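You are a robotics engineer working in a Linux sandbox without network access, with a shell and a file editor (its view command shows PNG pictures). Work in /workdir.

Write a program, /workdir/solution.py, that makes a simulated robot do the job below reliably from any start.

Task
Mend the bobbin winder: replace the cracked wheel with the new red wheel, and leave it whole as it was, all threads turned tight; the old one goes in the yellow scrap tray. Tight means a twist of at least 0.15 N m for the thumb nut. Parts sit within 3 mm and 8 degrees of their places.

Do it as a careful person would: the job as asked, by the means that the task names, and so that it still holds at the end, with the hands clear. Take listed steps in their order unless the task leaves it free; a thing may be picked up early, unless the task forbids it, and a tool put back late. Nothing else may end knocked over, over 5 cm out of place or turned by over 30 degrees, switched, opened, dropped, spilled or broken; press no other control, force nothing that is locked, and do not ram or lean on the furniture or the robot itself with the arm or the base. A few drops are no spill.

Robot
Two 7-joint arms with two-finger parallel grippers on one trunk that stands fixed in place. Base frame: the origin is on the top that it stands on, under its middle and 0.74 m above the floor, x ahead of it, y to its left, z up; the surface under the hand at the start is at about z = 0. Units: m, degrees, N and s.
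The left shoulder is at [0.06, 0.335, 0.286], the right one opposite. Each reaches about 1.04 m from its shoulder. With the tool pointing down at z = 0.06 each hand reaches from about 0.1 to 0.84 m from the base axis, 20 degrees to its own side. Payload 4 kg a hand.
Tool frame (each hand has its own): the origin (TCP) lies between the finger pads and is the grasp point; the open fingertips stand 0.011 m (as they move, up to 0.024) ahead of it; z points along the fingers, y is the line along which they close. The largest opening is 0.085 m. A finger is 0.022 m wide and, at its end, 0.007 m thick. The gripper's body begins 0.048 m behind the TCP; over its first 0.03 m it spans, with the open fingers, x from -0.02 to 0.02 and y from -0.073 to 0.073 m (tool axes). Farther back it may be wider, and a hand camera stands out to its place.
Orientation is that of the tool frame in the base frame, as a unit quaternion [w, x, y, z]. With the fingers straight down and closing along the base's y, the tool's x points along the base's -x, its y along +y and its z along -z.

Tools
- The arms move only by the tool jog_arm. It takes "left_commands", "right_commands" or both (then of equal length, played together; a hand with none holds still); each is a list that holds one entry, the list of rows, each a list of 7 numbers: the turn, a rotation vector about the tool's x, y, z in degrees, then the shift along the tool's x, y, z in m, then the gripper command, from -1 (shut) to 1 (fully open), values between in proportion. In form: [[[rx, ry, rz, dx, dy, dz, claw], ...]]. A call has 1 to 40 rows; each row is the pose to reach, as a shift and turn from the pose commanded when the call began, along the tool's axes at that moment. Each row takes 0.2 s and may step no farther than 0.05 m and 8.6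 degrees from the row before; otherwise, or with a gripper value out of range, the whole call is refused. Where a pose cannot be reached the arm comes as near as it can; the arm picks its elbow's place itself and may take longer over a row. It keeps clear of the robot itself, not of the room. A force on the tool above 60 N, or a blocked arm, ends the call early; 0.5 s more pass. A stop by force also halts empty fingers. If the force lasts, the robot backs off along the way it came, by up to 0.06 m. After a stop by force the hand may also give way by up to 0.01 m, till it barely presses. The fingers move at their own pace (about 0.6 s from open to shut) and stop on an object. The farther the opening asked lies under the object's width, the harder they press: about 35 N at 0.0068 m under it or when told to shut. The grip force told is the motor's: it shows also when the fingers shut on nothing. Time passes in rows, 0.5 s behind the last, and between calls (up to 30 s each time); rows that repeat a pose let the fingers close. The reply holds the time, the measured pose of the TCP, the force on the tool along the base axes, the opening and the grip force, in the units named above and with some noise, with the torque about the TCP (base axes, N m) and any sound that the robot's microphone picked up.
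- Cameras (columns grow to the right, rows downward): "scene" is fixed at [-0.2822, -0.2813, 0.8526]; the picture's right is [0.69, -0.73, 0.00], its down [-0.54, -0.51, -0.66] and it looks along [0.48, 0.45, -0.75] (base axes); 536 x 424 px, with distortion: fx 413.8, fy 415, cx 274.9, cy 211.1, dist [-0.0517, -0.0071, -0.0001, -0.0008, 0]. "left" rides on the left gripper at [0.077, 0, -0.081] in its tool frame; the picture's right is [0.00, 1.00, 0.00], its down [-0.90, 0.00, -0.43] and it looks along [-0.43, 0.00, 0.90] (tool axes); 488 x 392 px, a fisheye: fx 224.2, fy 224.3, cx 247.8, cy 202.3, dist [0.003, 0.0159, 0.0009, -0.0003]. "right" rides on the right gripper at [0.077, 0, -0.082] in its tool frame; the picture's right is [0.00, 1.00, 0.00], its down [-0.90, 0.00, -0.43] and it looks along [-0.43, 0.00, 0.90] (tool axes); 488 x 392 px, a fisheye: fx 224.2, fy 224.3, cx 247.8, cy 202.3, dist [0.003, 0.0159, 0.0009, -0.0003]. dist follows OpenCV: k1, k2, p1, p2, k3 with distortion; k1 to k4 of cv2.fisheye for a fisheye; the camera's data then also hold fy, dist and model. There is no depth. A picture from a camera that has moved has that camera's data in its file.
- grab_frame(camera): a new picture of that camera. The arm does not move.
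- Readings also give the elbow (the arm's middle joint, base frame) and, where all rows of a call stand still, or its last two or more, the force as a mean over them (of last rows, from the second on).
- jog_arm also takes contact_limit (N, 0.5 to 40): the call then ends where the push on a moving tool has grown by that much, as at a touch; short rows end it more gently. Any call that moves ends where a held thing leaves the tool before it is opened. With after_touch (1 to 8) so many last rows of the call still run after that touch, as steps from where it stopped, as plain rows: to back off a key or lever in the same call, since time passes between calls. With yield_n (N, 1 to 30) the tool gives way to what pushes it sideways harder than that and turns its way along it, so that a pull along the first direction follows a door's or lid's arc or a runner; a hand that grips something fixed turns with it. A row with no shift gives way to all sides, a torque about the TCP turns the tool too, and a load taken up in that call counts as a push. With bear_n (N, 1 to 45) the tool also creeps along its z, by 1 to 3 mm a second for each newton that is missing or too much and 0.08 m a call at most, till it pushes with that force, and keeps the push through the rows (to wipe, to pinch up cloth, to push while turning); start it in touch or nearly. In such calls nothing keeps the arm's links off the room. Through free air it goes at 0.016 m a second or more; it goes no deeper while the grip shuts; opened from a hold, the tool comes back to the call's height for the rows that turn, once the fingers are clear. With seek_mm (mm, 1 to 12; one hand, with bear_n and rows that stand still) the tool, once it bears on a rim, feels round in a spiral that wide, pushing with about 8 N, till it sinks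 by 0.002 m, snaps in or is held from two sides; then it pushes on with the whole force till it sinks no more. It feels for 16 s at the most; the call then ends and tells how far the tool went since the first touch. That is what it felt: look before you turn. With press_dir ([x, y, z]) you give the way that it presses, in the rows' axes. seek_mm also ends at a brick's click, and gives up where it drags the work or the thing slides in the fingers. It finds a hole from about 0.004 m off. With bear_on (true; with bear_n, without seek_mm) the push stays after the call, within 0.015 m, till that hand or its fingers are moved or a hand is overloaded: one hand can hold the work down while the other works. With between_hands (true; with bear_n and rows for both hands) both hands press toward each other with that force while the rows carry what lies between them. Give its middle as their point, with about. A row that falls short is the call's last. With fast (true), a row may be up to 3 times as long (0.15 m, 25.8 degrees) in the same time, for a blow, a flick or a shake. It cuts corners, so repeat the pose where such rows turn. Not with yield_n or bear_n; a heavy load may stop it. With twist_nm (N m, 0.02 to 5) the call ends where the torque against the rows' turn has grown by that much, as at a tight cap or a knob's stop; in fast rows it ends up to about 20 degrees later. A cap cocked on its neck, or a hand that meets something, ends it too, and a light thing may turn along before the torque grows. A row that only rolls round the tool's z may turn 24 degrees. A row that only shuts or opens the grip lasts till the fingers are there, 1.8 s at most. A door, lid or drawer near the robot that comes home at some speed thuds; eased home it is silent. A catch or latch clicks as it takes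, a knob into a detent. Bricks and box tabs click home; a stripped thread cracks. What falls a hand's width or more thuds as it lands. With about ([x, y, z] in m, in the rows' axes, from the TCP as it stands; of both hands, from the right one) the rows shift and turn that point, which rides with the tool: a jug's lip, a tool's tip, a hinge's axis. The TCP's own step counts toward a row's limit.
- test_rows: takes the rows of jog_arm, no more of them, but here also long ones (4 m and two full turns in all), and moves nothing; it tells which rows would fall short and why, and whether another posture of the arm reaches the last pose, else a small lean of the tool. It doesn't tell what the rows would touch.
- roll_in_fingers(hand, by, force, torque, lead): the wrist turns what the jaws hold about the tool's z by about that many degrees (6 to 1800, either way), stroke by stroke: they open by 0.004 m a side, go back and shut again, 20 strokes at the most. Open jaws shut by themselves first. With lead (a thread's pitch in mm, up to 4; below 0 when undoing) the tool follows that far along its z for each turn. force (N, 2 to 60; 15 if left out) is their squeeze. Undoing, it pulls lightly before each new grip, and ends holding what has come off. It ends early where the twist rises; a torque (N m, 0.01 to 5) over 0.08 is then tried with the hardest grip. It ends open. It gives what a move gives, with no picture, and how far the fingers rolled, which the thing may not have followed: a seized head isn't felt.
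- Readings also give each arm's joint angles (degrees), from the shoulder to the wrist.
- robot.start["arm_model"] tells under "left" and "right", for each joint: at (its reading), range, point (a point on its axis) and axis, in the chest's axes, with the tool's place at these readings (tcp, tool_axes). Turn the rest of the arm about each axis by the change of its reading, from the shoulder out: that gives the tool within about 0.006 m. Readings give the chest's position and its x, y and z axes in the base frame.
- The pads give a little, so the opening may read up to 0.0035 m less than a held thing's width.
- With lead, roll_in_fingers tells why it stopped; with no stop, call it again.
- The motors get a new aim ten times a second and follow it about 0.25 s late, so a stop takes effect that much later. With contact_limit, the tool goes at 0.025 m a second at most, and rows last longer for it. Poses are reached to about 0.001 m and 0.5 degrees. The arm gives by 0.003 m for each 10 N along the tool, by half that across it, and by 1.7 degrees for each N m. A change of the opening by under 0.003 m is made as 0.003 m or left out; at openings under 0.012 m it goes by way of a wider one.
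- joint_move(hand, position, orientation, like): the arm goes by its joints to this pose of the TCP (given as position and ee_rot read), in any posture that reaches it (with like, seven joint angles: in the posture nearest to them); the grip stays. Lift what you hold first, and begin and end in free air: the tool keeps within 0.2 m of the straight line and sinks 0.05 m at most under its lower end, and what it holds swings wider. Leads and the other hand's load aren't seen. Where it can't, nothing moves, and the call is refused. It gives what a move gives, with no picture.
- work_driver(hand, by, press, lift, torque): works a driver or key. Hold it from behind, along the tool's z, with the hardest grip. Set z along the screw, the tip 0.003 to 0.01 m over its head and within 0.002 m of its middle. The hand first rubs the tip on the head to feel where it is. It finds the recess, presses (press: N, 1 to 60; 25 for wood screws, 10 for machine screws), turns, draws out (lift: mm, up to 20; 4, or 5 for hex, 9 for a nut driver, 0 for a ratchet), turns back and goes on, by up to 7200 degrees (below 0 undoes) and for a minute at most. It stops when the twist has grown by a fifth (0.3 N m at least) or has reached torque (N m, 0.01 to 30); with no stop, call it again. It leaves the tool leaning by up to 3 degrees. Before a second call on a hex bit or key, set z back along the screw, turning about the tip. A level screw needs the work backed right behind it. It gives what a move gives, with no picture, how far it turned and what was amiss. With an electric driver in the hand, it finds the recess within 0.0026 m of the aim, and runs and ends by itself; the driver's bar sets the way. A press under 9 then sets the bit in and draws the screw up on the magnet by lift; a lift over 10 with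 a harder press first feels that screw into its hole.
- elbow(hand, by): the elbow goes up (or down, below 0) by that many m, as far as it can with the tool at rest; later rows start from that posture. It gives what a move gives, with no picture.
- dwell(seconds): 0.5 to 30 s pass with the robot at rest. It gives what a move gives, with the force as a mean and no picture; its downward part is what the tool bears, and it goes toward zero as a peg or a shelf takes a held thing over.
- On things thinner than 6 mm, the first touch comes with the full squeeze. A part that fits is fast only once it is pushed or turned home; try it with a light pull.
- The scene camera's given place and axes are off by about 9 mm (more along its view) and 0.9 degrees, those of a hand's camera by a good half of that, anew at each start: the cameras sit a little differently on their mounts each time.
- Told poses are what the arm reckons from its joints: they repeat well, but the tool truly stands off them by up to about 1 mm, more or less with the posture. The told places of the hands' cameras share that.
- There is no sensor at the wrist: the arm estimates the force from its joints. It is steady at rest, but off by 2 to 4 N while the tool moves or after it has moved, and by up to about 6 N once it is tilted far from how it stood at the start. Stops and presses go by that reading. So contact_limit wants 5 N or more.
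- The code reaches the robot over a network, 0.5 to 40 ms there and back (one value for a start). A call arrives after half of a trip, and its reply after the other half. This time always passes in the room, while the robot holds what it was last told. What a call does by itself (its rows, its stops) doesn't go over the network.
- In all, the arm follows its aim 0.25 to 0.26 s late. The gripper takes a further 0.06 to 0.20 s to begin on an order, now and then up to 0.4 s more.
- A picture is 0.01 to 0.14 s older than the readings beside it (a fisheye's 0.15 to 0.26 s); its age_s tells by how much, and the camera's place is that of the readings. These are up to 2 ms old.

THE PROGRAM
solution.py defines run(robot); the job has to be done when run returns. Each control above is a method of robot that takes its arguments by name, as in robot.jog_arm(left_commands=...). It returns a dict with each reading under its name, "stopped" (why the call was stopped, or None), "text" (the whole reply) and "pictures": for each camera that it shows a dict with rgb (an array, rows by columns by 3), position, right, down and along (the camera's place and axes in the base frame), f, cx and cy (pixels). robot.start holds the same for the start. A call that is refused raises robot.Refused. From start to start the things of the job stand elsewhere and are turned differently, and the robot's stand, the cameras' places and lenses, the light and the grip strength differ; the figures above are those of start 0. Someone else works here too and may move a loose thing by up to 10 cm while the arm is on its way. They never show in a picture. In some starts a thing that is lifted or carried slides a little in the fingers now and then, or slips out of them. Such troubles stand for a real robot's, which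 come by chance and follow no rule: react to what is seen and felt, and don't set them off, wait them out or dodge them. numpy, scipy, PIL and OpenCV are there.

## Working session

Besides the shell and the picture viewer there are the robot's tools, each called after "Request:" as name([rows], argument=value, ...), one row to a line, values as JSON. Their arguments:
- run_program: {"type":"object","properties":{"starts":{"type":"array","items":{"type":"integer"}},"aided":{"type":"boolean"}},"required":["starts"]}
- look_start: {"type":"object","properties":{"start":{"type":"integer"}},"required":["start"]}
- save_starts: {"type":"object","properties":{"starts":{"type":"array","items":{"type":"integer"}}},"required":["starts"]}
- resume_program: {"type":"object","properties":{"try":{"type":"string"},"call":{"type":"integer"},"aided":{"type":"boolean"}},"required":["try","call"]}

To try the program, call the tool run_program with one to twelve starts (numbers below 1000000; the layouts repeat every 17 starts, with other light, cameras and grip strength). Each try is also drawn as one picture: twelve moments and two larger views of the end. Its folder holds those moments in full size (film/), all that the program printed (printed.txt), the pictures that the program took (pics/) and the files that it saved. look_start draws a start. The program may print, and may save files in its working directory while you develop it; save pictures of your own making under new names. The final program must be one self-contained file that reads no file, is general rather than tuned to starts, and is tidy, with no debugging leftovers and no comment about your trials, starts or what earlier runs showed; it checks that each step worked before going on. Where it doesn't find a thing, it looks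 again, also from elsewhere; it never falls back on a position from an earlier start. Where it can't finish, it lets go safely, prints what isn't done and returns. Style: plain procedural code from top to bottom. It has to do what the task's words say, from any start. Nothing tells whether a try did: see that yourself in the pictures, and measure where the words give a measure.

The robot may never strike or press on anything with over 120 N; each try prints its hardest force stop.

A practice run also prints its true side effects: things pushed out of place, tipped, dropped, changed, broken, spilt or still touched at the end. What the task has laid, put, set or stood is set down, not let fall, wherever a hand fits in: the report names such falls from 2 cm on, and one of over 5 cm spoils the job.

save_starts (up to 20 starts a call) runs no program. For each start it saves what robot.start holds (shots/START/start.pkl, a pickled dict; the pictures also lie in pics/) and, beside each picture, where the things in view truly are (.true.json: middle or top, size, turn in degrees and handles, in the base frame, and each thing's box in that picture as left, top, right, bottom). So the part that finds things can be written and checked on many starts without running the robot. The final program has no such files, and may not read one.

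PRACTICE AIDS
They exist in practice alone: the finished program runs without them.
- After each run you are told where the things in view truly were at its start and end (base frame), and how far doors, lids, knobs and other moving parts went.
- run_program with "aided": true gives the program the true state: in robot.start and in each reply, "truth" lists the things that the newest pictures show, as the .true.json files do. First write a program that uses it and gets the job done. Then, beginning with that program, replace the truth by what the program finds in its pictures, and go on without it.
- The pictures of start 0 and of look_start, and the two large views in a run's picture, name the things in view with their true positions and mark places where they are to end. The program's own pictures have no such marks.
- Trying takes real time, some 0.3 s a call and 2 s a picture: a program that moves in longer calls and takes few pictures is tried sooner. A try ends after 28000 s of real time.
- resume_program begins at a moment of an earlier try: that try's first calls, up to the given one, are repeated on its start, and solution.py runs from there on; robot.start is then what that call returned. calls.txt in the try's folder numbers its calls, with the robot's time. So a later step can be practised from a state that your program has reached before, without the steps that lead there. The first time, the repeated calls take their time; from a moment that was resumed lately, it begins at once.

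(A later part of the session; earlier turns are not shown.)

```bash
cd /workdir; cat src/s4_job.py
```

```text
# ---------------------------------------------------------------- getting to know the table

OUTLOOKS = [(0.27, 0.15), (0.38, 0.03), (0.2, 0.08)]
ALL_YAWS = np.arange(0, 360, 15)


def look(arm):
    return make_view(arm.robot.grab_frame(camera=arm.name)["pictures"][arm.name], arm.mount)


def look_round(job, arm, outlook):
    """Three pictures from high over the table, across from the arm's shoulder."""
    side = -np.sign(arm.shoulder[1])
    spot = np.array([outlook[0], side * outlook[1]])
    views = []
    for turn in (80, 0, -80):
        travel(job, arm, np.array([*spot, HIGH, bearing(spot - arm.shoulder[:2]) + side * turn, 0]))
        views.append(look(arm))
    return views


def look_at(job, arm, place, way):
    """A picture of a place from close by and a little to one side, as far as the arm gets there."""
    ticks = np.arange(-0.28, 0.29, 0.04)
    poses = grid(place[0] + ticks, place[1] + ticks, [0.13, 0.16, 0.19], ALL_YAWS[::2], [-25, 0, 25])
    axes = tool_axes(poses)
    cameras = poses[:, :3] + axes @ CAMERA_AT
    x, y, z = np.einsum("ij,ijk->ki", [*place[:2], 0] - cameras, axes)
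    misplaced = np.linalg.norm(cameras - [*(place[:2] + 0.08 * heading(way)), 0.23], axis=1)
    costs = 30 * misplaced + 10 * np.arctan2(x, z) ** 2 + 3 * np.arctan2(y, z) ** 2
    approach(job, arm, poses, costs, WIDE_OPEN, 0, least=0.015)
    return look(arm)


def survey(job):
    """Find the winder and the leaflet that stands near it."""
    for outlook in OUTLOOKS:
        views = look_round(job, job.worker, outlook)
        winder, score = locate(views, WINDER, (0.3, 0, 0, 0), (0.3, 0.6, 0, 180), 0.018)
        if score > 1.33:
            leaflet, score = locate(views, LEAFLET, winder, (0.4, 0.4, 0, 90), 0.03)
            job.places["winder"] = winder
            if score > 0.6:
                job.places["leaflet"] = leaflet
            return views
    raise Stuck("the winder was not found")


def seat_of(winder, name):
    along, z = PARTS[name].seat
    return np.array([*placed(winder, [[along, 0, z]])[0], winder[3]])


def fit_mount(views, winder):
    """The hand camera's error and the winder's place that best explain where its parts show."""
    fit = np.array([0, 0, 0, 0, 0, 0, winder[0], winder[1], np.radians(winder[3])])
    winder_of = lambda fit: np.array([fit[6], fit[7], 0, np.degrees(fit[8])])

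    def misfit(fit):
        misses = []
        for view, name, ray in sightings:
            position, axes = remounted(*view.told, fit[:6])
            seat, ray = seat_of(winder_of(fit), name), axes @ ray
            drop = seat[2] + 0.012 - position[2]
            misses.append((position + ray * drop / ray[2])[:2] - seat[:2])
        return np.concatenate([*misses, fit[:6] * [0.02, 0.02, 0.01, 0.01, 0.01, 0.01]])

    for reach in (0.004, 0.004, 0.002):
        sightings = []
        for view in views:
            view.position, view.axes = remounted(*view.told, fit[:6])
            seen = winder_of(fit)
            if not fit[:6].any():
                seen = locate([view], WINDER, seen, (0.03, 0.03, 0.03, 5), 0.006)[0]
            for name in ("bobbin", "crank", *NUTS):
                place, score = locate([view], PARTS[name].shape, seat_of(seen, name), (reach, reach, 0, 0), 0.002)
                if score > PARTS[name].seen:
                    sightings.append((view, name, (place[:3] + [0, 0, 0.012] - view.position) @ view.axes))
        result = least_squares(misfit, fit, loss="cauchy", f_scale=0.0005)
        fit = result.x
    if np.sum(np.hypot(*result.fun[:-6].reshape(-1, 2).T) < 0.0008) < 8:
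        raise Setback("the winder's parts were not seen well enough")
    return fit[:6], winder_of(fit)


def calibrate(job):
    """Look at the winder from close by, with the wrist turned every way."""
    arm, winder = job.worker, job.places["winder"]
    lengthwise = winder[3] + 180 * (abs(wrist_turn(arm, np.array([*winder, 0]))) > 90)
    side = np.sign(wrist_turn(arm, measured(arm))) or 1
    views = []
    for along, turn in ((-0.05, 90 * side), (0.05, 90 * side), (0, 0), (0.02, -90 * side)):
        changes = np.arange(-60, 61, 15)
        poses = np.array([[*placed(winder, [[along, 0, 0.125]])[0], lengthwise + turn + change, 0]
                          for change in changes])
        if approach(job, arm, poses, abs(changes) / 15, WIDE_OPEN, 0, least=0.005) is not None:
            views.append(look(arm))
    if len(views) < 3:
        raise Setback("the hand could not get over the winder")
    either_way = [locate(views, WINDER, winder + [0, 0, 0, flip], (0.024, 0.024, 0.018, 5), 0.008) for flip in (0, 180)]
    arm.mount, job.places["winder"] = fit_mount(views, best_of(either_way)[0])
    arm.calibrated = True


def map_bare_table(views):
    """For each cell of the table's plane, how far it is to the nearest that is not bare wood."""
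    cells = grid(range(MAP_SIZE[0]), range(MAP_SIZE[1])) * MAP_CELL + MAP_CORNER
    cells = np.pad(cells, ((0, 0), (0, 1))).reshape(*MAP_SIZE, 3)
    wood = [cv2.medianBlur(sample(view, view.colours[WOOD], cells), 3) > 0.5 for view in views]
    return MAP_CELL * cv2.distanceTransform(np.uint8(np.any(wood, axis=0)), cv2.DIST_L2, 5)


# ---------------------------------------------------------------- keeping track of loose things

def search_table(job, views, name, around, reach, tipped=None):
    """The best sighting of a thing on the table near a place, and by how much it counts as seen."""
    thing, blocks = THINGS[name], obstacles(job, [name])
    shape = tipped or thing.on_table
    place, score = locate(views, shape, (*around[:2], 0, 0), (reach, reach, 0, 180 if tipped else thing.turns),
                          thing.width / 5, lambda places: beside(places, blocks).min(axis=1) > 0.3 * thing.width)
    return place, score - shape.seen


def search_heaps(job, views, name, around, reach):
    """Likewise for a part that lies on or against another thing, without taking that for it."""
    thing = PARTS[name]
    discs = [] if thing.length else [other for other in job.places if other in PARTS and other not in (name, "cover")]
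    blocks = obstacles(job, [name, "leaflet", *(set(discs) - job.seated)])
    blocks = blocks[(blocks[:, 6] < 0.1) & (beside(around, blocks) < 1.5 * reach + thing.shape.radius)]
    blocks = np.vstack([blocks, [9, 9, 0, 0, 0, 0, 0]])
    others = np.reshape([job.places[other][:2] for other in discs], (-1, 2))

    def supported(places):
        points = placed(places, np.vstack([0.5 * thing.rim, thing.rim]))
        lowest = surface_under(points[:, :len(thing.rim)], blocks).min(axis=1)
        highest = surface_under(points, blocks, 0.011).max(axis=1)
        return ((highest > 0) & (places[:, 2] > lowest - 0.004) & (places[:, 2] < highest + 0.004)
                & (cdist(places[:, :2], others).min(axis=1, initial=1) > 0.016))

    place, score = locate(views, thing.on_heap, (*around[:2], 0.03, 0), (reach, reach, 0.03, thing.turns),
                          thing.width / 5, supported)
    place[2] = max(0, place[2])
    return place, score - thing.on_heap.seen


def search_all(job, views, name, around):
    """The best sighting of a thing however it lies: its place, its margin and its tilt."""
    sightings = [(*search_table(job, views, name, around, 0.15), 0)]
    sightings += [(*search_table(job, views, name, around, 0.15, shape), shape.tilt) for shape in THINGS[name].tipped]
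    place, margin, tilt = best_of(sightings)
    if name in PARTS:
        heap = search_heaps(job, views, name, *((place, 0.015) if margin > 0.08 else (around, 0.13)))
        place, margin, tilt = best_of([*sightings, (*heap, 0)])
    upside_down = name in NUTS and not tilt and margin > 0.15 and rate_all(views, COLLAR, place[None], 0)[0] > 0.21
    return place, margin, 180 if upside_down else tilt


def search_far(job, views, name):
    """Where on the whole table a thing seems to be; one that has rolled shows as a lump on what was bare."""
    last, blocks = job.places[name], obstacles(job, [name])
    place, margin = search_table(job, views, name, last, 0.45)
    if margin < 0.1 and THINGS[name].tipped:
        new = lambda places: np.minimum(bare_room(job, places), beside(places, blocks).min(axis=1)) > 0.01
        lump, score = locate(views, THINGS[name].lump, (*last[:2], 0, 0), (0.45, 0.45, 0, 0), 0.005, new)
        place, margin = best_of([(place, margin), (lump, score - 0.9)])
    return place if margin > -0.05 else last


def hunt(job, name):
    """Look for a thing from all round its last place, then from high over the whole table. The
    more setbacks there have been, the better a sighting has to be to end the search."""
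    if not job.active.load:
        use(job, job.worker)
    arm, views, best = job.active, [], (job.places[name], -1.0, 0)
    for outlook in (None, None, *OUTLOOKS):
        views = look_round(job, arm, outlook) if outlook else views
        around = search_far(job, views, name) if views else job.places[name]
        views = [look_at(job, arm, around, way) for way in job.chance.uniform(0, 120) + np.array([0, 120, 240])]
        best = best_of([best, search_all(job, views, name, around)])
        if best[1] > min(0.2, 0.08 + 0.03 * job.setbacks):
            break
    if best[1] < -0.1:
        raise Stuck(f"the {name} was not found")
    job.places[name], _, job.tilts[name] = best


def find(job, arm, name):
    """Look for a thing from over its last place, to make sure that it is still there."""
    last = job.places[name]
    place, margin = search_table(job, [look(arm)], name, last, 0.03)
    turned = wrap(2 * (place[3] - last[3])) / 2 if name == "cover" else 0
    if margin <= 0 or abs(turned) > 8 or apart(place, last) > (0.01 if arm.calibrated and name in PARTS else 0.018):
        raise astray(job, name, "is not where it was")
    if arm.calibrated:
        job.places[name] = np.array([*place[:3], last[3] + turned]) if THINGS[name].length else place


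def sight(view, name, place, reach):
    """The best sighting of a part very near a place and at its height, and its margin."""
    thing = PARTS[name]
    turn = thing.turns and np.degrees(reach / thing.shape.radius)
    place, score = locate([view], thing.shape, place, (reach, reach, 0, turn), 0.002)
    return place, score - thing.seen


def check_hold(arm):
    """Measure in a picture where the load sits between the fingers."""
    view, load, thing = look(arm), arm.load, PARTS[arm.load.name]
    upright = arm.rotation.as_matrix() * [1, -1, -1]
    view.position, view.axes = (view.position - arm.position) @ upright, upright.T @ view.axes
    guess = np.array([*(load.offset * [1, -1, -1]), load.turn])
    turn = 2 if thing.length else thing.turns and 15
    place, score = locate([view], thing.shape, guess, (0.009, 0.0005, 0, turn), 0.001)
    lower, lower_score = locate([view], thing.shape, guess - [0, 0, 0.003, 0], (0.009, 0.0005, 0.003, turn), 0.0015)
    if lower_score > score + 0.06:
        place, score = lower, lower_score
    if score > 0.6 * thing.seen:
        load.offset, load.turn = place[:3] * [1, -1, -1], place[3]


# ---------------------------------------------------------------- picking up and setting down

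ALL_PITCHES = (0, -8, 8, -16, 16, -24, 24, -32, 32)
PITCH_RANGE = (-32, 50)
TIP_GAP = 0.0025
PIN_GAP, CARRY_LIFT, SEAT_LIFT, LOOK_LIFT = 0.013, 0.03, 0.05, 0.064


def grip_poses(place, width, yaws, pitches, shifts=(0,)):
    """Poses with the fingertips just over the underside of a part, shifted off its middle."""
    poses = grid([place[0]], [place[1]], [place[2] + TIP_GAP], yaws, pitches, shifts)
    poses, shifts, lean = poses[:, :5], poses[:, 5], np.sin(np.radians(poses[:, 4]))
    poses[:, :2] += (shifts + 0.008 * lean)[:, None] * heading(poses[:, 3])
    poses[:, 2] += 0.009 * abs(lean)
    poses[:, :3] -= tips_ahead(width) * tool_axes(poses)[..., 2]
    return poses


def carrying(load, places, yaws, pitches):
    """Poses that bring a load to each of the places."""
    poses = np.array([[*place[:3], yaw, pitch] for place in places for yaw in yaws for pitch in pitches])
    poses[:, :3] -= tool_axes(poses) @ load.offset
    return poses


def righting_pitch(poses, place, tilt):
    """The pitch to which a hand has to swing so that a tipped part falls flat out of its fingers."""
    return poses[..., 4] + (tilt - 30) * (1 if tilt == 180 else np.cos(np.radians(poses[..., 3] - place[3])))


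def approach_grip(job, arm, name, pitches, opening):
    """Go over the best grip on a part. Gives its pose, or None."""
    thing, place, tilt = PARTS[name], job.places[name], job.tilts.get(name, 0)
    shares, facets = np.array([0, -0.2, 0.2, -0.4, 0.4]), thing.facets
    if name in job.seated:
        pitches, shares = [0], shares[:1]
    if 0 < tilt < 180 or (name in job.seated and name not in NUTS):
        facets = 180
    yaws = place[3] - (0 if tilt else job.turns[name]) + np.arange(0, 360, facets)
    poses = grip_poses(place, thing.width, yaws, ALL_PITCHES if tilt else pitches, shares * thing.shape.radius)
    costs = 2 * np.resize(abs(shares), len(poses))
    if tilt:
        wanted = righting_pitch(poses, place, tilt)
        swing = np.clip(wanted, *PITCH_RANGE)
        costs += (swing / 30) ** 2 + abs(wanted - swing) / 6
    elif thing.turns and name not in job.seated:
        costs += abs(wrap(poses[:, 3] - yaws[0])) / 30
    return approach(job, arm, poses, costs, opening, SEAT_LIFT if name in job.seated else LOOK_LIFT, [name], -0.002)


def close_on(job, arm, name, pose, opening):
    """Feel down round a part and grip it."""
    move(job, arm, [raised(pose, 0.025)])
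    for _ in range(2):
        if arm.position[2] > pose[2] + 0.003:
            feel(job, arm, at_height(pose, min(arm.position[2], pose[2] + 0.003)), pose, 8)
    if pose[2] + 0.003 < arm.position[2] < pose[2] + 0.006:
        move(job, arm, [raised(measured(arm), 0.001)])
    if arm.position[2] < pose[2] + 0.007:
        grip(job, arm, 0)
    if arm.opening or not -0.004 < arm.width - PARTS[name].width < (0.009 if job.tilts.get(name) else 0.004):
        grip(job, arm, opening)
        if name in job.threaded:
            raise Setback(f"the fingers did not close on the {name}")
        raise astray(job, name, "was not between the fingers")


def pick(job, arm, name, pitches):
    """Take a part up, unscrewing it if need be. Tells False if this hand cannot get at it."""
    use(job, arm)
    thing, planned = PARTS[name], job.places[name]
    opening = thing.width + (0.012 if name in job.threaded else 0.016 if arm.calibrated else 0.02)
    pose = approach_grip(job, arm, name, pitches, opening)
    if pose is None:
        return False
    if name not in job.seated | job.lost:
        find(job, arm, name)
    place = job.places[name]
    pose[:2] += place[:2] - planned[:2]
    pose[3] += place[3] - planned[3] if thing.length else 0
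    close_on(job, arm, name, pose, opening)
    if name in job.threaded:
        unscrew(job, arm, name, pose)
    else:
        hold(job, arm, name, place, pose[4])
< truncated lines 306-434 >
...-------------------- the thumb nuts

STROKE = 150
THREAD_TURN = 360 * THREAD_LENGTH / THREAD_PITCH


def stroke_middle(job, arm, pose):
    """The yaw about which the hand can swing a whole stroke at a nut."""
    balls, blocks = hand_balls(arm, 0.038), obstacles(job)
    outward = pose[3] - wrist_turn(arm, pose)
    sweeps = [grid(*pose[:3, None], outward + offset + np.linspace(-0.5, 0.5, 11) * (STROKE + 10), [0])
              for offset in (0, -20, 20, -40, 40, -60, 60)]
    sweeps.sort(key=lambda sweep: -min(0.025, clearance(sweep, balls[balls[:, 3] > 0.02], blocks).min()))
    for sweep in sweeps:
        if robot_agrees(arm, [sweep[0], sweep[-1]]):
            return sweep[5, 3]
    raise Setback("there is no room to turn a thumb nut")


def nut_pose(job, name, yaw, unscrewed):
    """The grip on a nut that is so many degrees up its thread."""
    lift = THREAD_PITCH * np.clip(unscrewed, 0, THREAD_TURN) / 360
    return raised(grip_poses(job.seats[name], PARTS[name].width, [yaw], [0])[0], lift)


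def regrip(job, arm, pose):
    """Open round a nut and swing to the pose."""
    here = pose_of(*arm.aim)
    centred = np.array([*pose[:3], here[3], 0])
    poses = np.vstack([path(arm, [here, centred], 0.003), path(arm, [centred, pose], turn=16)])
    if follow(job, arm, poses, 0.036):
        raise Setback("the hand was blocked at a thumb nut")


def stroke(job, arm, name, middle, way, unscrewed, **options):
    """Turn a nut by one stroke, up (way 1) or down (-1). Tells how far, and if it was stopped."""
    start = nut_pose(job, name, middle - way * STROKE / 2, unscrewed)
    end = nut_pose(job, name, middle + way * STROKE / 2, unscrewed + way * STROKE)
    regrip(job, arm, start)
    stopped = follow(job, arm, np.vstack([start, path(arm, [start, end], turn=16)]), 0, free=False, **options)
    if abs(arm.width - PARTS[name].width) > 0.004:
        raise astray(job, name, "is not on its stud")
    return abs(wrap(measured(arm)[3] - start[3])), stopped


def lifts_off(job, arm):
    """Pull lightly at the nut in the fingers."""
    here = measured(arm)
    feel(job, arm, here, raised(here, 0.011), 7)
    return arm.position[2] > here[2] + 0.005


def unscrew(job, arm, name, pose):
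    """Undo a nut until it comes off its stud."""
    middle = stroke_middle(job, arm, pose)
    limit = job.threaded[name] + 2 * THREAD_TURN
    while job.threaded[name] < limit:
        job.threaded[name] += stroke(job, arm, name, middle, 1, job.threaded[name])[0]
        if job.threaded[name] > THREAD_TURN + STROKE / 2:
            resting = arm.position[2]
            if lifts_off(job, arm):
                hold(job, arm, name, job.seats[name] + [0, 0, THREAD_LENGTH + arm.position[2] - resting, 0], 0)
                del job.threaded[name]
                return
    raise Stuck(f"the {name} does not come off")


def start_thread(job, arm, name):
    """Stand the nut in the hand on its stud and turn it until the thread holds it."""
    on_tip = job.seats[name] + [0, 0, THREAD_LENGTH, 0]
    pose = approach(job, arm, carrying(arm.load, [on_tip], ALL_YAWS, [0]), 0, PARTS[name].width, 0.003 + PIN_GAP)
    if pose is None:
        raise Setback(f"the {name}'s stud is out of reach")
    middle = stroke_middle(job, arm, pose)
    yaws = middle + np.linspace(0.5, -0.5, 20) * STROKE
    for attempt in range(3):
        move(job, arm, [raised(carrying(arm.load, [on_tip], yaws[:1], [0])[0], 0.003 + PIN_GAP)])
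        check_hold(arm)
        pose = carrying(arm.load, [on_tip], yaws[:1], [0])[0]
        move(job, arm, [raised(pose, 0.011)], step=0.015)
        feel(job, arm, raised(pose, 0.006), raised(pose, -0.005), 5, 0.001)
        if attempt or arm.position[2] > pose[2] + 0.0012:
            seek(job, arm, 5)
        follow(job, arm, carrying(arm.load, [load_place(arm)], yaws[1:], [0]), free=False, bear_n=4)
        if not lifts_off(job, arm):
            let_go(job, arm, 0.036, job.seats[name])
            job.threaded[name] = THREAD_TURN - STROKE
            job.seated.add(name)
            return
    park(job, arm, arm)
    raise Setback(f"the {name} did not take the thread")


def twist_reaches(job, arm, name, middle, torque):
    regrip(job, arm, nut_pose(job, name, middle + STROKE / 4, 0))
    reply = arm.robot.roll_in_fingers(hand=arm.name, by=60, force=25, torque=torque, lead=1000 * THREAD_PITCH)
    take_reading(arm, reply, 1)
    arm.opening = arm.width
    return "torque asked" in (reply["stopped"] or "")


def tighten(job, arm, name, middle):
    """If a nut has come down on the cover, draw it up hard. Tells whether it then is tight."""
    if not twist_reaches(job, arm, name, middle, 0.18):
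        return False
    twist_reaches(job, arm, name, middle, 0.32)
    return twist_reaches(job, arm, name, middle, 0.19)


def screw_down(job, arm, name):
    """Run a nut down its thread and tighten it."""
    if np.linalg.norm(arm.position - nut_pose(job, name, 0, job.threaded[name])[:3]) > 0.012:
        pose = approach_grip(job, arm, name, [0], 0.038)
        if pose is None:
            raise Setback(f"the {name} is out of reach")
        feel(job, arm, raised(pose, 0.008), raised(pose, 0.006), 8)
    middle = stroke_middle(job, arm, measured(arm))
    while job.threaded[name] > -THREAD_TURN / 2:
        turned, stopped = stroke(job, arm, name, middle, -1, job.threaded[name], twist_nm=0.2)
        job.threaded[name] -= turned
        nearly_down = job.threaded[name] < (2 * STROKE if stopped else -2 * STROKE)
        if nearly_down and tighten(job, arm, name, middle):
            job.threaded[name] = 0
            move(job, arm, [raised(measured(arm), SEAT_LIFT)], step=0.015)
            return
    raise Stuck(f"the {name} does not get tight")


# ---------------------------------------------------------------- the steps of the job

def seek(job, arm, force):
    """Let the part in the hand feel round for its pin."""
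    jog(arm, still_rows(arm, 2), 1, bear_n=force, seek_mm=3)
    check_load(job, arm)


def push_home(job, arm, pose, engages):
    """Lower a part onto its pin. Tells how far it stays over its seat."""
    move(job, arm, [raised(pose, engages + 0.006)], step=0.015)
    here = pose
    for attempt in range(3):
        start = at_height(here, min(arm.position[2], pose[2] + engages + 0.003))
        feel(job, arm, start, at_height(here, pose[2] - 0.004), 6, 0.002)
        if arm.position[2] > pose[2] + 0.002 and attempt < 2:
            before = arm.position[2]
            seek(job, arm, 7)
            if attempt and arm.position[2] > before - 0.001:
                break
        if arm.position[2] < pose[2] + 0.002:
            break
        here = measured(arm)
    return arm.position[2] - pose[2]


def put_on(job, arm, name):
    """Slide the part in the hand onto its pin and make sure that it sits."""
    thing, seat, lift = PARTS[name], job.seats[name], PARTS[name].engages + PIN_GAP
    if thing.turns:
        changes = np.array([0] if thing.length else [0, -60, 60, -120, 120, 180])
        yaws, costs = seat[3] - arm.load.turn + changes, abs(changes) / 10
    else:
        yaws, costs = seat[3] + np.array([0, 180]), 0
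    pose = approach(job, arm, carrying(arm.load, [seat], yaws, [0]), costs, thing.width, lift, least=-0.005)
    if pose is None:
        park(job, arm, arm)
        raise Setback(f"the seat of the {name} is out of reach")
    facing = pose[3] + arm.load.turn
    for twist in (0, 20, -20) if name == "crank" else (0, 0, 0):
        check_hold(arm)
        yaw = facing - arm.load.turn if thing.turns else pose[3]
        pose = carrying(arm.load, [seat], [yaw + twist], [0])[0]
        short = push_home(job, arm, pose, thing.engages)
        if short < min(0.006, thing.engages - 0.005):
            break
        feel(job, arm, measured(arm), at_height(measured(arm), pose[2] + thing.engages + 0.004), 16, 0.003)
        move(job, arm, [raised(pose, lift)], step=0.015)
    else:
        park(job, arm, arm)
        raise Setback(f"the {name} did not go onto its pin")
    if twist:
        follow(job, arm, carrying(arm.load, [load_place(arm)], yaw + twist * np.linspace(0.8, 0, 5), [0]), free=False)
    let_go(job, arm, thing.width + 0.014, np.array([*seat[:3], facing]))
    move(job, arm, [raised(pose, SEAT_LIFT)], step=0.015)
    place, margin = sight(look(arm), name, job.places[name], 0.006)
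    off = apart(place, seat)
    if (margin > 0.1 and off > 0.0035) if short < 0.002 else (margin < 0 or off > 0.0015):
        raise astray(job, name, "does not sit right")
    job.seated.add(name)


def in_tray(job, name):
    return beside(job.places[name], blocks_of("tray", job.places["tray"])[:1])[0] < -0.01


def put_in_tray(job, arm):
    """Set the wheel in the hand down in the tray. Tells False if this hand cannot reach it."""
    load, planned = arm.load, job.places["tray"]
    places = placed(planned, grid([0, -0.012, 0.012, -0.022, 0.022], [0, -0.012, 0.012], [TRAY_FLOOR]))
    poses = carrying(load, places, ALL_YAWS, load.pitch + np.array([0, -7, 7, -14, 14, -21, 21]))
    poses[:, 2] += 0.017 * abs(np.sin(np.radians(poses[:, 4] - load.pitch)))
    room = clearance(poses, hand_balls(arm, 0.044), blocks_of("tray", planned)[1:])
    poses, room = poses[room > 0.004], room[room > 0.004]
    costs = abs(poses[:, 4] - load.pitch) / 10 - 200 * np.minimum(room, 0.014)
    pose = approach(job, arm, poses, costs, 0.044, 0.045, ["tray"], 0.008)
    if pose is None:
        return False
    find(job, arm, "tray")
    pose[:2] += job.places["tray"][:2] - planned[:2]
    set_down(job, arm, pose, TRAY_FLOOR, 0.009)
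    find(job, arm, "tray")
    if not in_tray(job, load.name):
        raise astray(job, load.name, "is not in the tray")
    return True


def take_off(job, name):
    fetch(job, name)
    park(job, job.worker, job.worker)


def scrap(job, name):
    """Bring a part to the tray; where one hand cannot, it sets the part down for the other."""
    for _ in range(6):
        arms = [job.worker, job.helper] if job.active is job.worker else [job.helper, job.worker]
        if "tray" in job.lost:
            hunt(job, "tray")
            job.lost.discard("tray")
        if not job.active.load and not take(job, name, [(arm, ALL_PITCHES) for arm in arms]):
            if in_tray(job, name):
                return
            break
        if job.active.load.askew:
            park(job, job.active, job.active)
            continue
        if put_in_tray(job, job.active):
            return
        taker = job.helper if job.active is job.worker else job.worker
        park(job, job.active, taker)
        job.taken += blocks_of(name, job.places[name])
        use(job, taker)
    raise Setback(f"neither hand can bring the {name} to the tray")


def put_back(job, name):
    if name not in job.threaded:
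        fetch(job, name)
        (start_thread if name in NUTS else put_on)(job, job.worker, name)
    if name in NUTS:
        screw_down(job, job.worker, name)


def get_ready(job):
    """Clear the idle hand away, learn where everything is, and keep room for what needs it."""
    for arm, yaw in ((job.helper, job.helper.home[3]), (job.worker, measured(job.worker)[3])):
        rise(job, arm, arm.home[2])
        move(job, arm, [np.array([*arm.home[:3], yaw, 0])])
    surveyor, views = job.worker, survey(job)
    spans = [apart(seat_of(job.places["winder"], name), surveyor.shoulder) for name in NUTS]
    if min(spans) < 0.25 or max(spans) > 0.71:
        job.worker, job.helper = job.helper, job.worker
        use(job, job.worker)
    calibrate(job)
    winder = job.places["winder"]
    job.seats = {name: seat_of(winder, name) for name in PARTS}
    job.seated = set(PARTS) - {"red wheel"}
    job.places.update({name: job.seats[name] for name in job.seated})
    for view in views:
        view.position, view.axes = remounted(*view.told, surveyor.mount)
    if "leaflet" in job.places:
        job.places["leaflet"] = locate(views, LEAFLET, job.places["leaflet"], (0.03, 0.03, 0, 4), 0.008)[0]
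        job.taken = [block(job.places["leaflet"], 0, 0.3, 0.215, 0.2, 0, 0)]
    job.bare = map_bare_table(views)
    for name in ("tray", "red wheel"):
        job.places[name], margin = search_table(job, views, name, winder, 0.45)
        if margin <= 0:
            hunt(job, name)
    if np.isinf(lean_needed(job, job.worker, job.places["tray"][None], [0, 16, -16])[0]):
        reserve(job, "cracked wheel", job.helper)
    reserve(job, "cover", job.worker)


STEPS = [
    ("find the winder, the red wheel and the tray", get_ready, ()),
    *[(f"take off the {name}", take_off, (name,)) for name in ("bobbin", "crank", *NUTS, "cover")],
    ("put the cracked wheel in the tray", scrap, ("cracked wheel",)),
    *[(f"fit the {name}", put_back, (name,)) for name in ("red wheel", "cover", *NUTS, "crank", "bobbin")]]


def free_hand(job, arm):
    """After a setback, open fingers that have shut on nothing and lift the arm off the work."""
    if not arm.load and not arm.opening:
        grip(job, arm, min(WIDE_OPEN, arm.width + 0.012))
    raise_elbow(job, arm)
    rise(job, arm, 0.12)


def persist(job, step, arguments):
    for job.setbacks in range(10):
        try:
            if job.setbacks:
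                free_hand(job, job.active)
            return step(job, *arguments)
        except (Setback, job.active.robot.Refused) as setback:
            trouble = setback
    raise Stuck(str(trouble))


def clear_hands(job):
    """Set down whatever is still held and take the hand away from the work."""
    arm = job.active
    for action in (lambda: free_hand(job, arm),
                   lambda: arm.load and park(job, arm, job.worker),
                   lambda: go_home(job, arm)):
        try:
            action()
        except (Setback, arm.robot.Refused) as trouble:
            print(f"While clearing the hands: {trouble}")


def run(robot):
    worker, helper = sorted((make_arm(robot, name) for name in SHOULDERS), key=lambda arm: abs(arm.position[1]))
    outward, ahead = np.sign(helper.shoulder[1]), bearing(worker.position - worker.shoulder)
    helper.home = np.array([0.315, 0.585 * outward, 0.4, 45 * outward, 0])
    worker.home = np.array([*(worker.shoulder[:2] + 0.5 * heading(ahead)), HIGH, ahead, 0])
    job = SimpleNamespace(
        worker=worker, helper=helper, active=worker, places={}, seats={}, seated=set(), lost=set(), tilts={},
        turns={name: thing.grip for name, thing in PARTS.items()}, threaded={name: 0 for name in NUTS},
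        taken=[], reserved={}, bare=None, setbacks=0, chance=np.random.default_rng(0))
    for index, (_, step, arguments) in enumerate(STEPS):
        try:
            persist(job, step, arguments)
        except Stuck as trouble:
            clear_hands(job)
            print(f"Stopped because {trouble}. Not done: " + "; ".join(what for what, _, _ in STEPS[index:]) + ".")
            return
    clear_hands(job)
    print("The winder is mended and the cracked wheel is in the tray.")
```

```bash
cd /workdir; sed -n 300,440p src/s4_job.py
```

```text
    pose[3] += place[3] - planned[3] if thing.length else 0
    close_on(job, arm, name, pose, opening)
    if name in job.threaded:
        unscrew(job, arm, name, pose)
    else:
        hold(job, arm, name, place, pose[4])
        pull_free(job, arm, place, opening)
    lift = CARRY_LIFT + arm.load.droop
    if name in job.seated:
        job.seated.remove(name)
        job.turns[name], lift = arm.load.turn, thing.engages + PIN_GAP
    move(job, arm, [at_height(pose_of(*arm.aim), pose[2] + lift)], step=0.012)
    return True


def hold(job, arm, name, place, pitch):
    """Note that the hand now has the part that was at the place, centred by the jaws. A part that
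    lay tipped, or on or against another, sits askew: it has to be set down and taken afresh."""
    thing, tilt = PARTS[name], job.tilts.pop(name, 0)
    del job.places[name]
    turn = wrap(place[3] - measured(arm)[3])
    heaped = place[2] > 0.002 or beside(placed(place, thing.rim), obstacles(job)).min() < 0.002
    askew = name in job.lost and (heaped or tilt > 0)
    point, droop = place[:3], 0.005 + askew * (0.005 + thing.length / 10)
    if tilt:
        point, droop = point + [0, 0, thing.width / 2 * np.sin(np.radians(tilt))], thing.width / 2 + 0.01
        pitch = np.clip(righting_pitch(measured(arm), place, tilt), *PITCH_RANGE)
    arm.load = SimpleNamespace(
        name=name, offset=arm.rotation.inv().apply(point - arm.position) * [1, 0, 1], pitch=pitch,
        turn=180 * round(turn / 180) if thing.length else turn, askew=askew, droop=droop)
    job.lost.discard(name)


def pull_free(job, arm, place, opening):
    """Ease a part off its pin, if it may be on one."""
    name, here = arm.load.name, measured(arm)
    if name in job.seated or arm.load.askew:
        if feel(job, arm, here, raised(here, PARTS[name].engages + 0.003), 16, 0.003):
            feel(job, arm, here, here, 8)
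            let_go(job, arm, opening, place)
            raise Setback(f"the {name} did not come off") if name in job.seated else astray(job, name, "is caught")


def let_go(job, arm, opening, place):
    job.places[arm.load.name], arm.load = place, None
    grip(job, arm, opening)


def take(job, name, ways):
    """Pick a part up in the first of the ways (arm, pitches) that can. Tells whether one could."""
    if name in job.lost:
        hunt(job, name)
    return any(pick(job, arm, name, pitches) for arm, pitches in ways)


def set_down(job, arm, pose, floor, play):
    """Lower the load at the pose until it rests on something, and let go of it."""
    name, leeway = arm.load.name, arm.load.droop + 0.004
    for _ in range(3):
        touched = feel(job, arm, at_height(pose, min(arm.position[2], pose[2] + leeway)), raised(pose, -0.008), 6)
        if arm.position[2] < pose[2] + leeway:
            break
    place = load_place(arm)
    if not touched or arm.position[2] > pose[2] + leeway:
        job.taken += blocks_of(name, place)
        raise Setback(f"there was no footing for the {name}")
    place[2] = floor
    let_go(job, arm, PARTS[name].width + play, place)
    move(job, arm, [raised(pose, SEAT_LIFT)], step=0.015)


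def lean_needed(job, arm, places, pitches):
    """The least of the pitches with which a hand can grip at each place, with reach to spare."""
    outward, pitches = bearing(places[:, :2] - arm.shoulder[:2]), np.array(pitches)[:, None]
    poses = np.zeros((2, len(pitches), len(places), 5))
    poses[..., :2] = places[:, :2] + np.array([-0.01, 0.01])[:, None, None, None] * heading(outward)
    poses[..., 2], poses[..., 3], poses[..., 4] = 0.026, outward, pitches
    reached = (in_reach(job, arm, poses) & in_reach(job, arm, raised(poses, LOOK_LIFT))).all(axis=0)
    return np.where(reached, abs(pitches), np.inf).min(axis=0)


def parking_poses(job, arm, load, taker):
    """Poses that set a load on bare table in the taker's reach, and their costs. The working hand
    wants it near its seat, and the helping hand near the tray."""
    thing, winder = PARTS[load.name], job.places["winder"]
    ticks = np.arange(-0.36, 0.361, 0.015)
    places = grid(winder[0] + ticks, winder[1] + ticks, [0], winder[3] + ALL_YAWS)
    leans = lean_needed(job, taker, places, [0] if taker is job.worker else ALL_PITCHES[:7])
    usable = np.isfinite(leans) & (bare_room(job, places) > thing.width / 2 + 0.015)
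    places, leans, rims = places[usable], leans[usable], placed(places[usable], thing.rim)
    kept = [row for name, rows in job.reserved.items() if name != load.name for row in rows]
    blocks = np.vstack([obstacles(job), *job.taken, *kept])
    room = np.minimum(bare_room(job, rims), beside(rims, blocks).min(axis=-1)).min(axis=-1)
    poses = np.column_stack([places - [0, 0, 0, load.turn], np.full(len(places), load.pitch)])
    poses[:, :3] -= tool_axes(poses) @ load.offset
    near = job.seats[load.name] if taker is job.worker else job.places["tray"]
    costs = (8 * np.hypot(*(places[:, :2] - near[:2]).T) - 60 * np.minimum(room, 0.032) + leans / 30
             + 20 * np.maximum(0, 0.03 - places[:, 0]) + abs(wrist_turn(arm, poses) - wrist_turn(arm, measured(arm))) / 300)
    return poses[room > 0.015], costs[room > 0.015]


def reserve(job, name, taker):
    """Keep the best spot for a part free of the parts that come off before it."""
    load = SimpleNamespace(name=name, offset=np.array([0, 0, 0.025]), turn=0, pitch=0)
    poses, costs = parking_poses(job, job.worker, load, taker)
    for pose in ranked(job, job.worker, poses, costs, PARTS[name].width + 0.016, LOOK_LIFT, least=0.008)[:1]:
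        job.reserved[name] = blocks_of(name, np.array([*pose[:2], 0, pose[3]]))


def park(job, arm, taker):
    load = arm.load
    poses, costs = parking_poses(job, arm, load, taker)
    pose = approach(job, arm, poses, costs, PARTS[load.name].width + 0.016, CARRY_LIFT + load.droop, least=0.008)
    if pose is None:
        raise Setback(f"there is no room to set the {load.name} down")
    set_down(job, arm, pose, 0, 0.014)
    job.reserved.pop(load.name, None)
    if load.askew:
        job.lost.add(load.name)


def fetch(job, name):
    """Get a part level into the working hand, by way of a handier spot if it lies awkwardly."""
    for _ in range(7):
        arm = job.active
        if arm.load and arm is job.worker and not arm.load.pitch and not arm.load.askew:
            return
        if arm.load:
            park(job, arm, job.worker)
        elif not take(job, name, [(job.worker, [0]), (job.worker, ALL_PITCHES), (job.helper, ALL_PITCHES)]):
            break
    raise Setback(f"the {name} could not be brought within reach")


# ---------------------------------------------------------------- the thumb nuts

STROKE = 150
THREAD_TURN = 360 * THREAD_LENGTH / THREAD_PITCH


def stroke_middle(job, arm, pose):
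```

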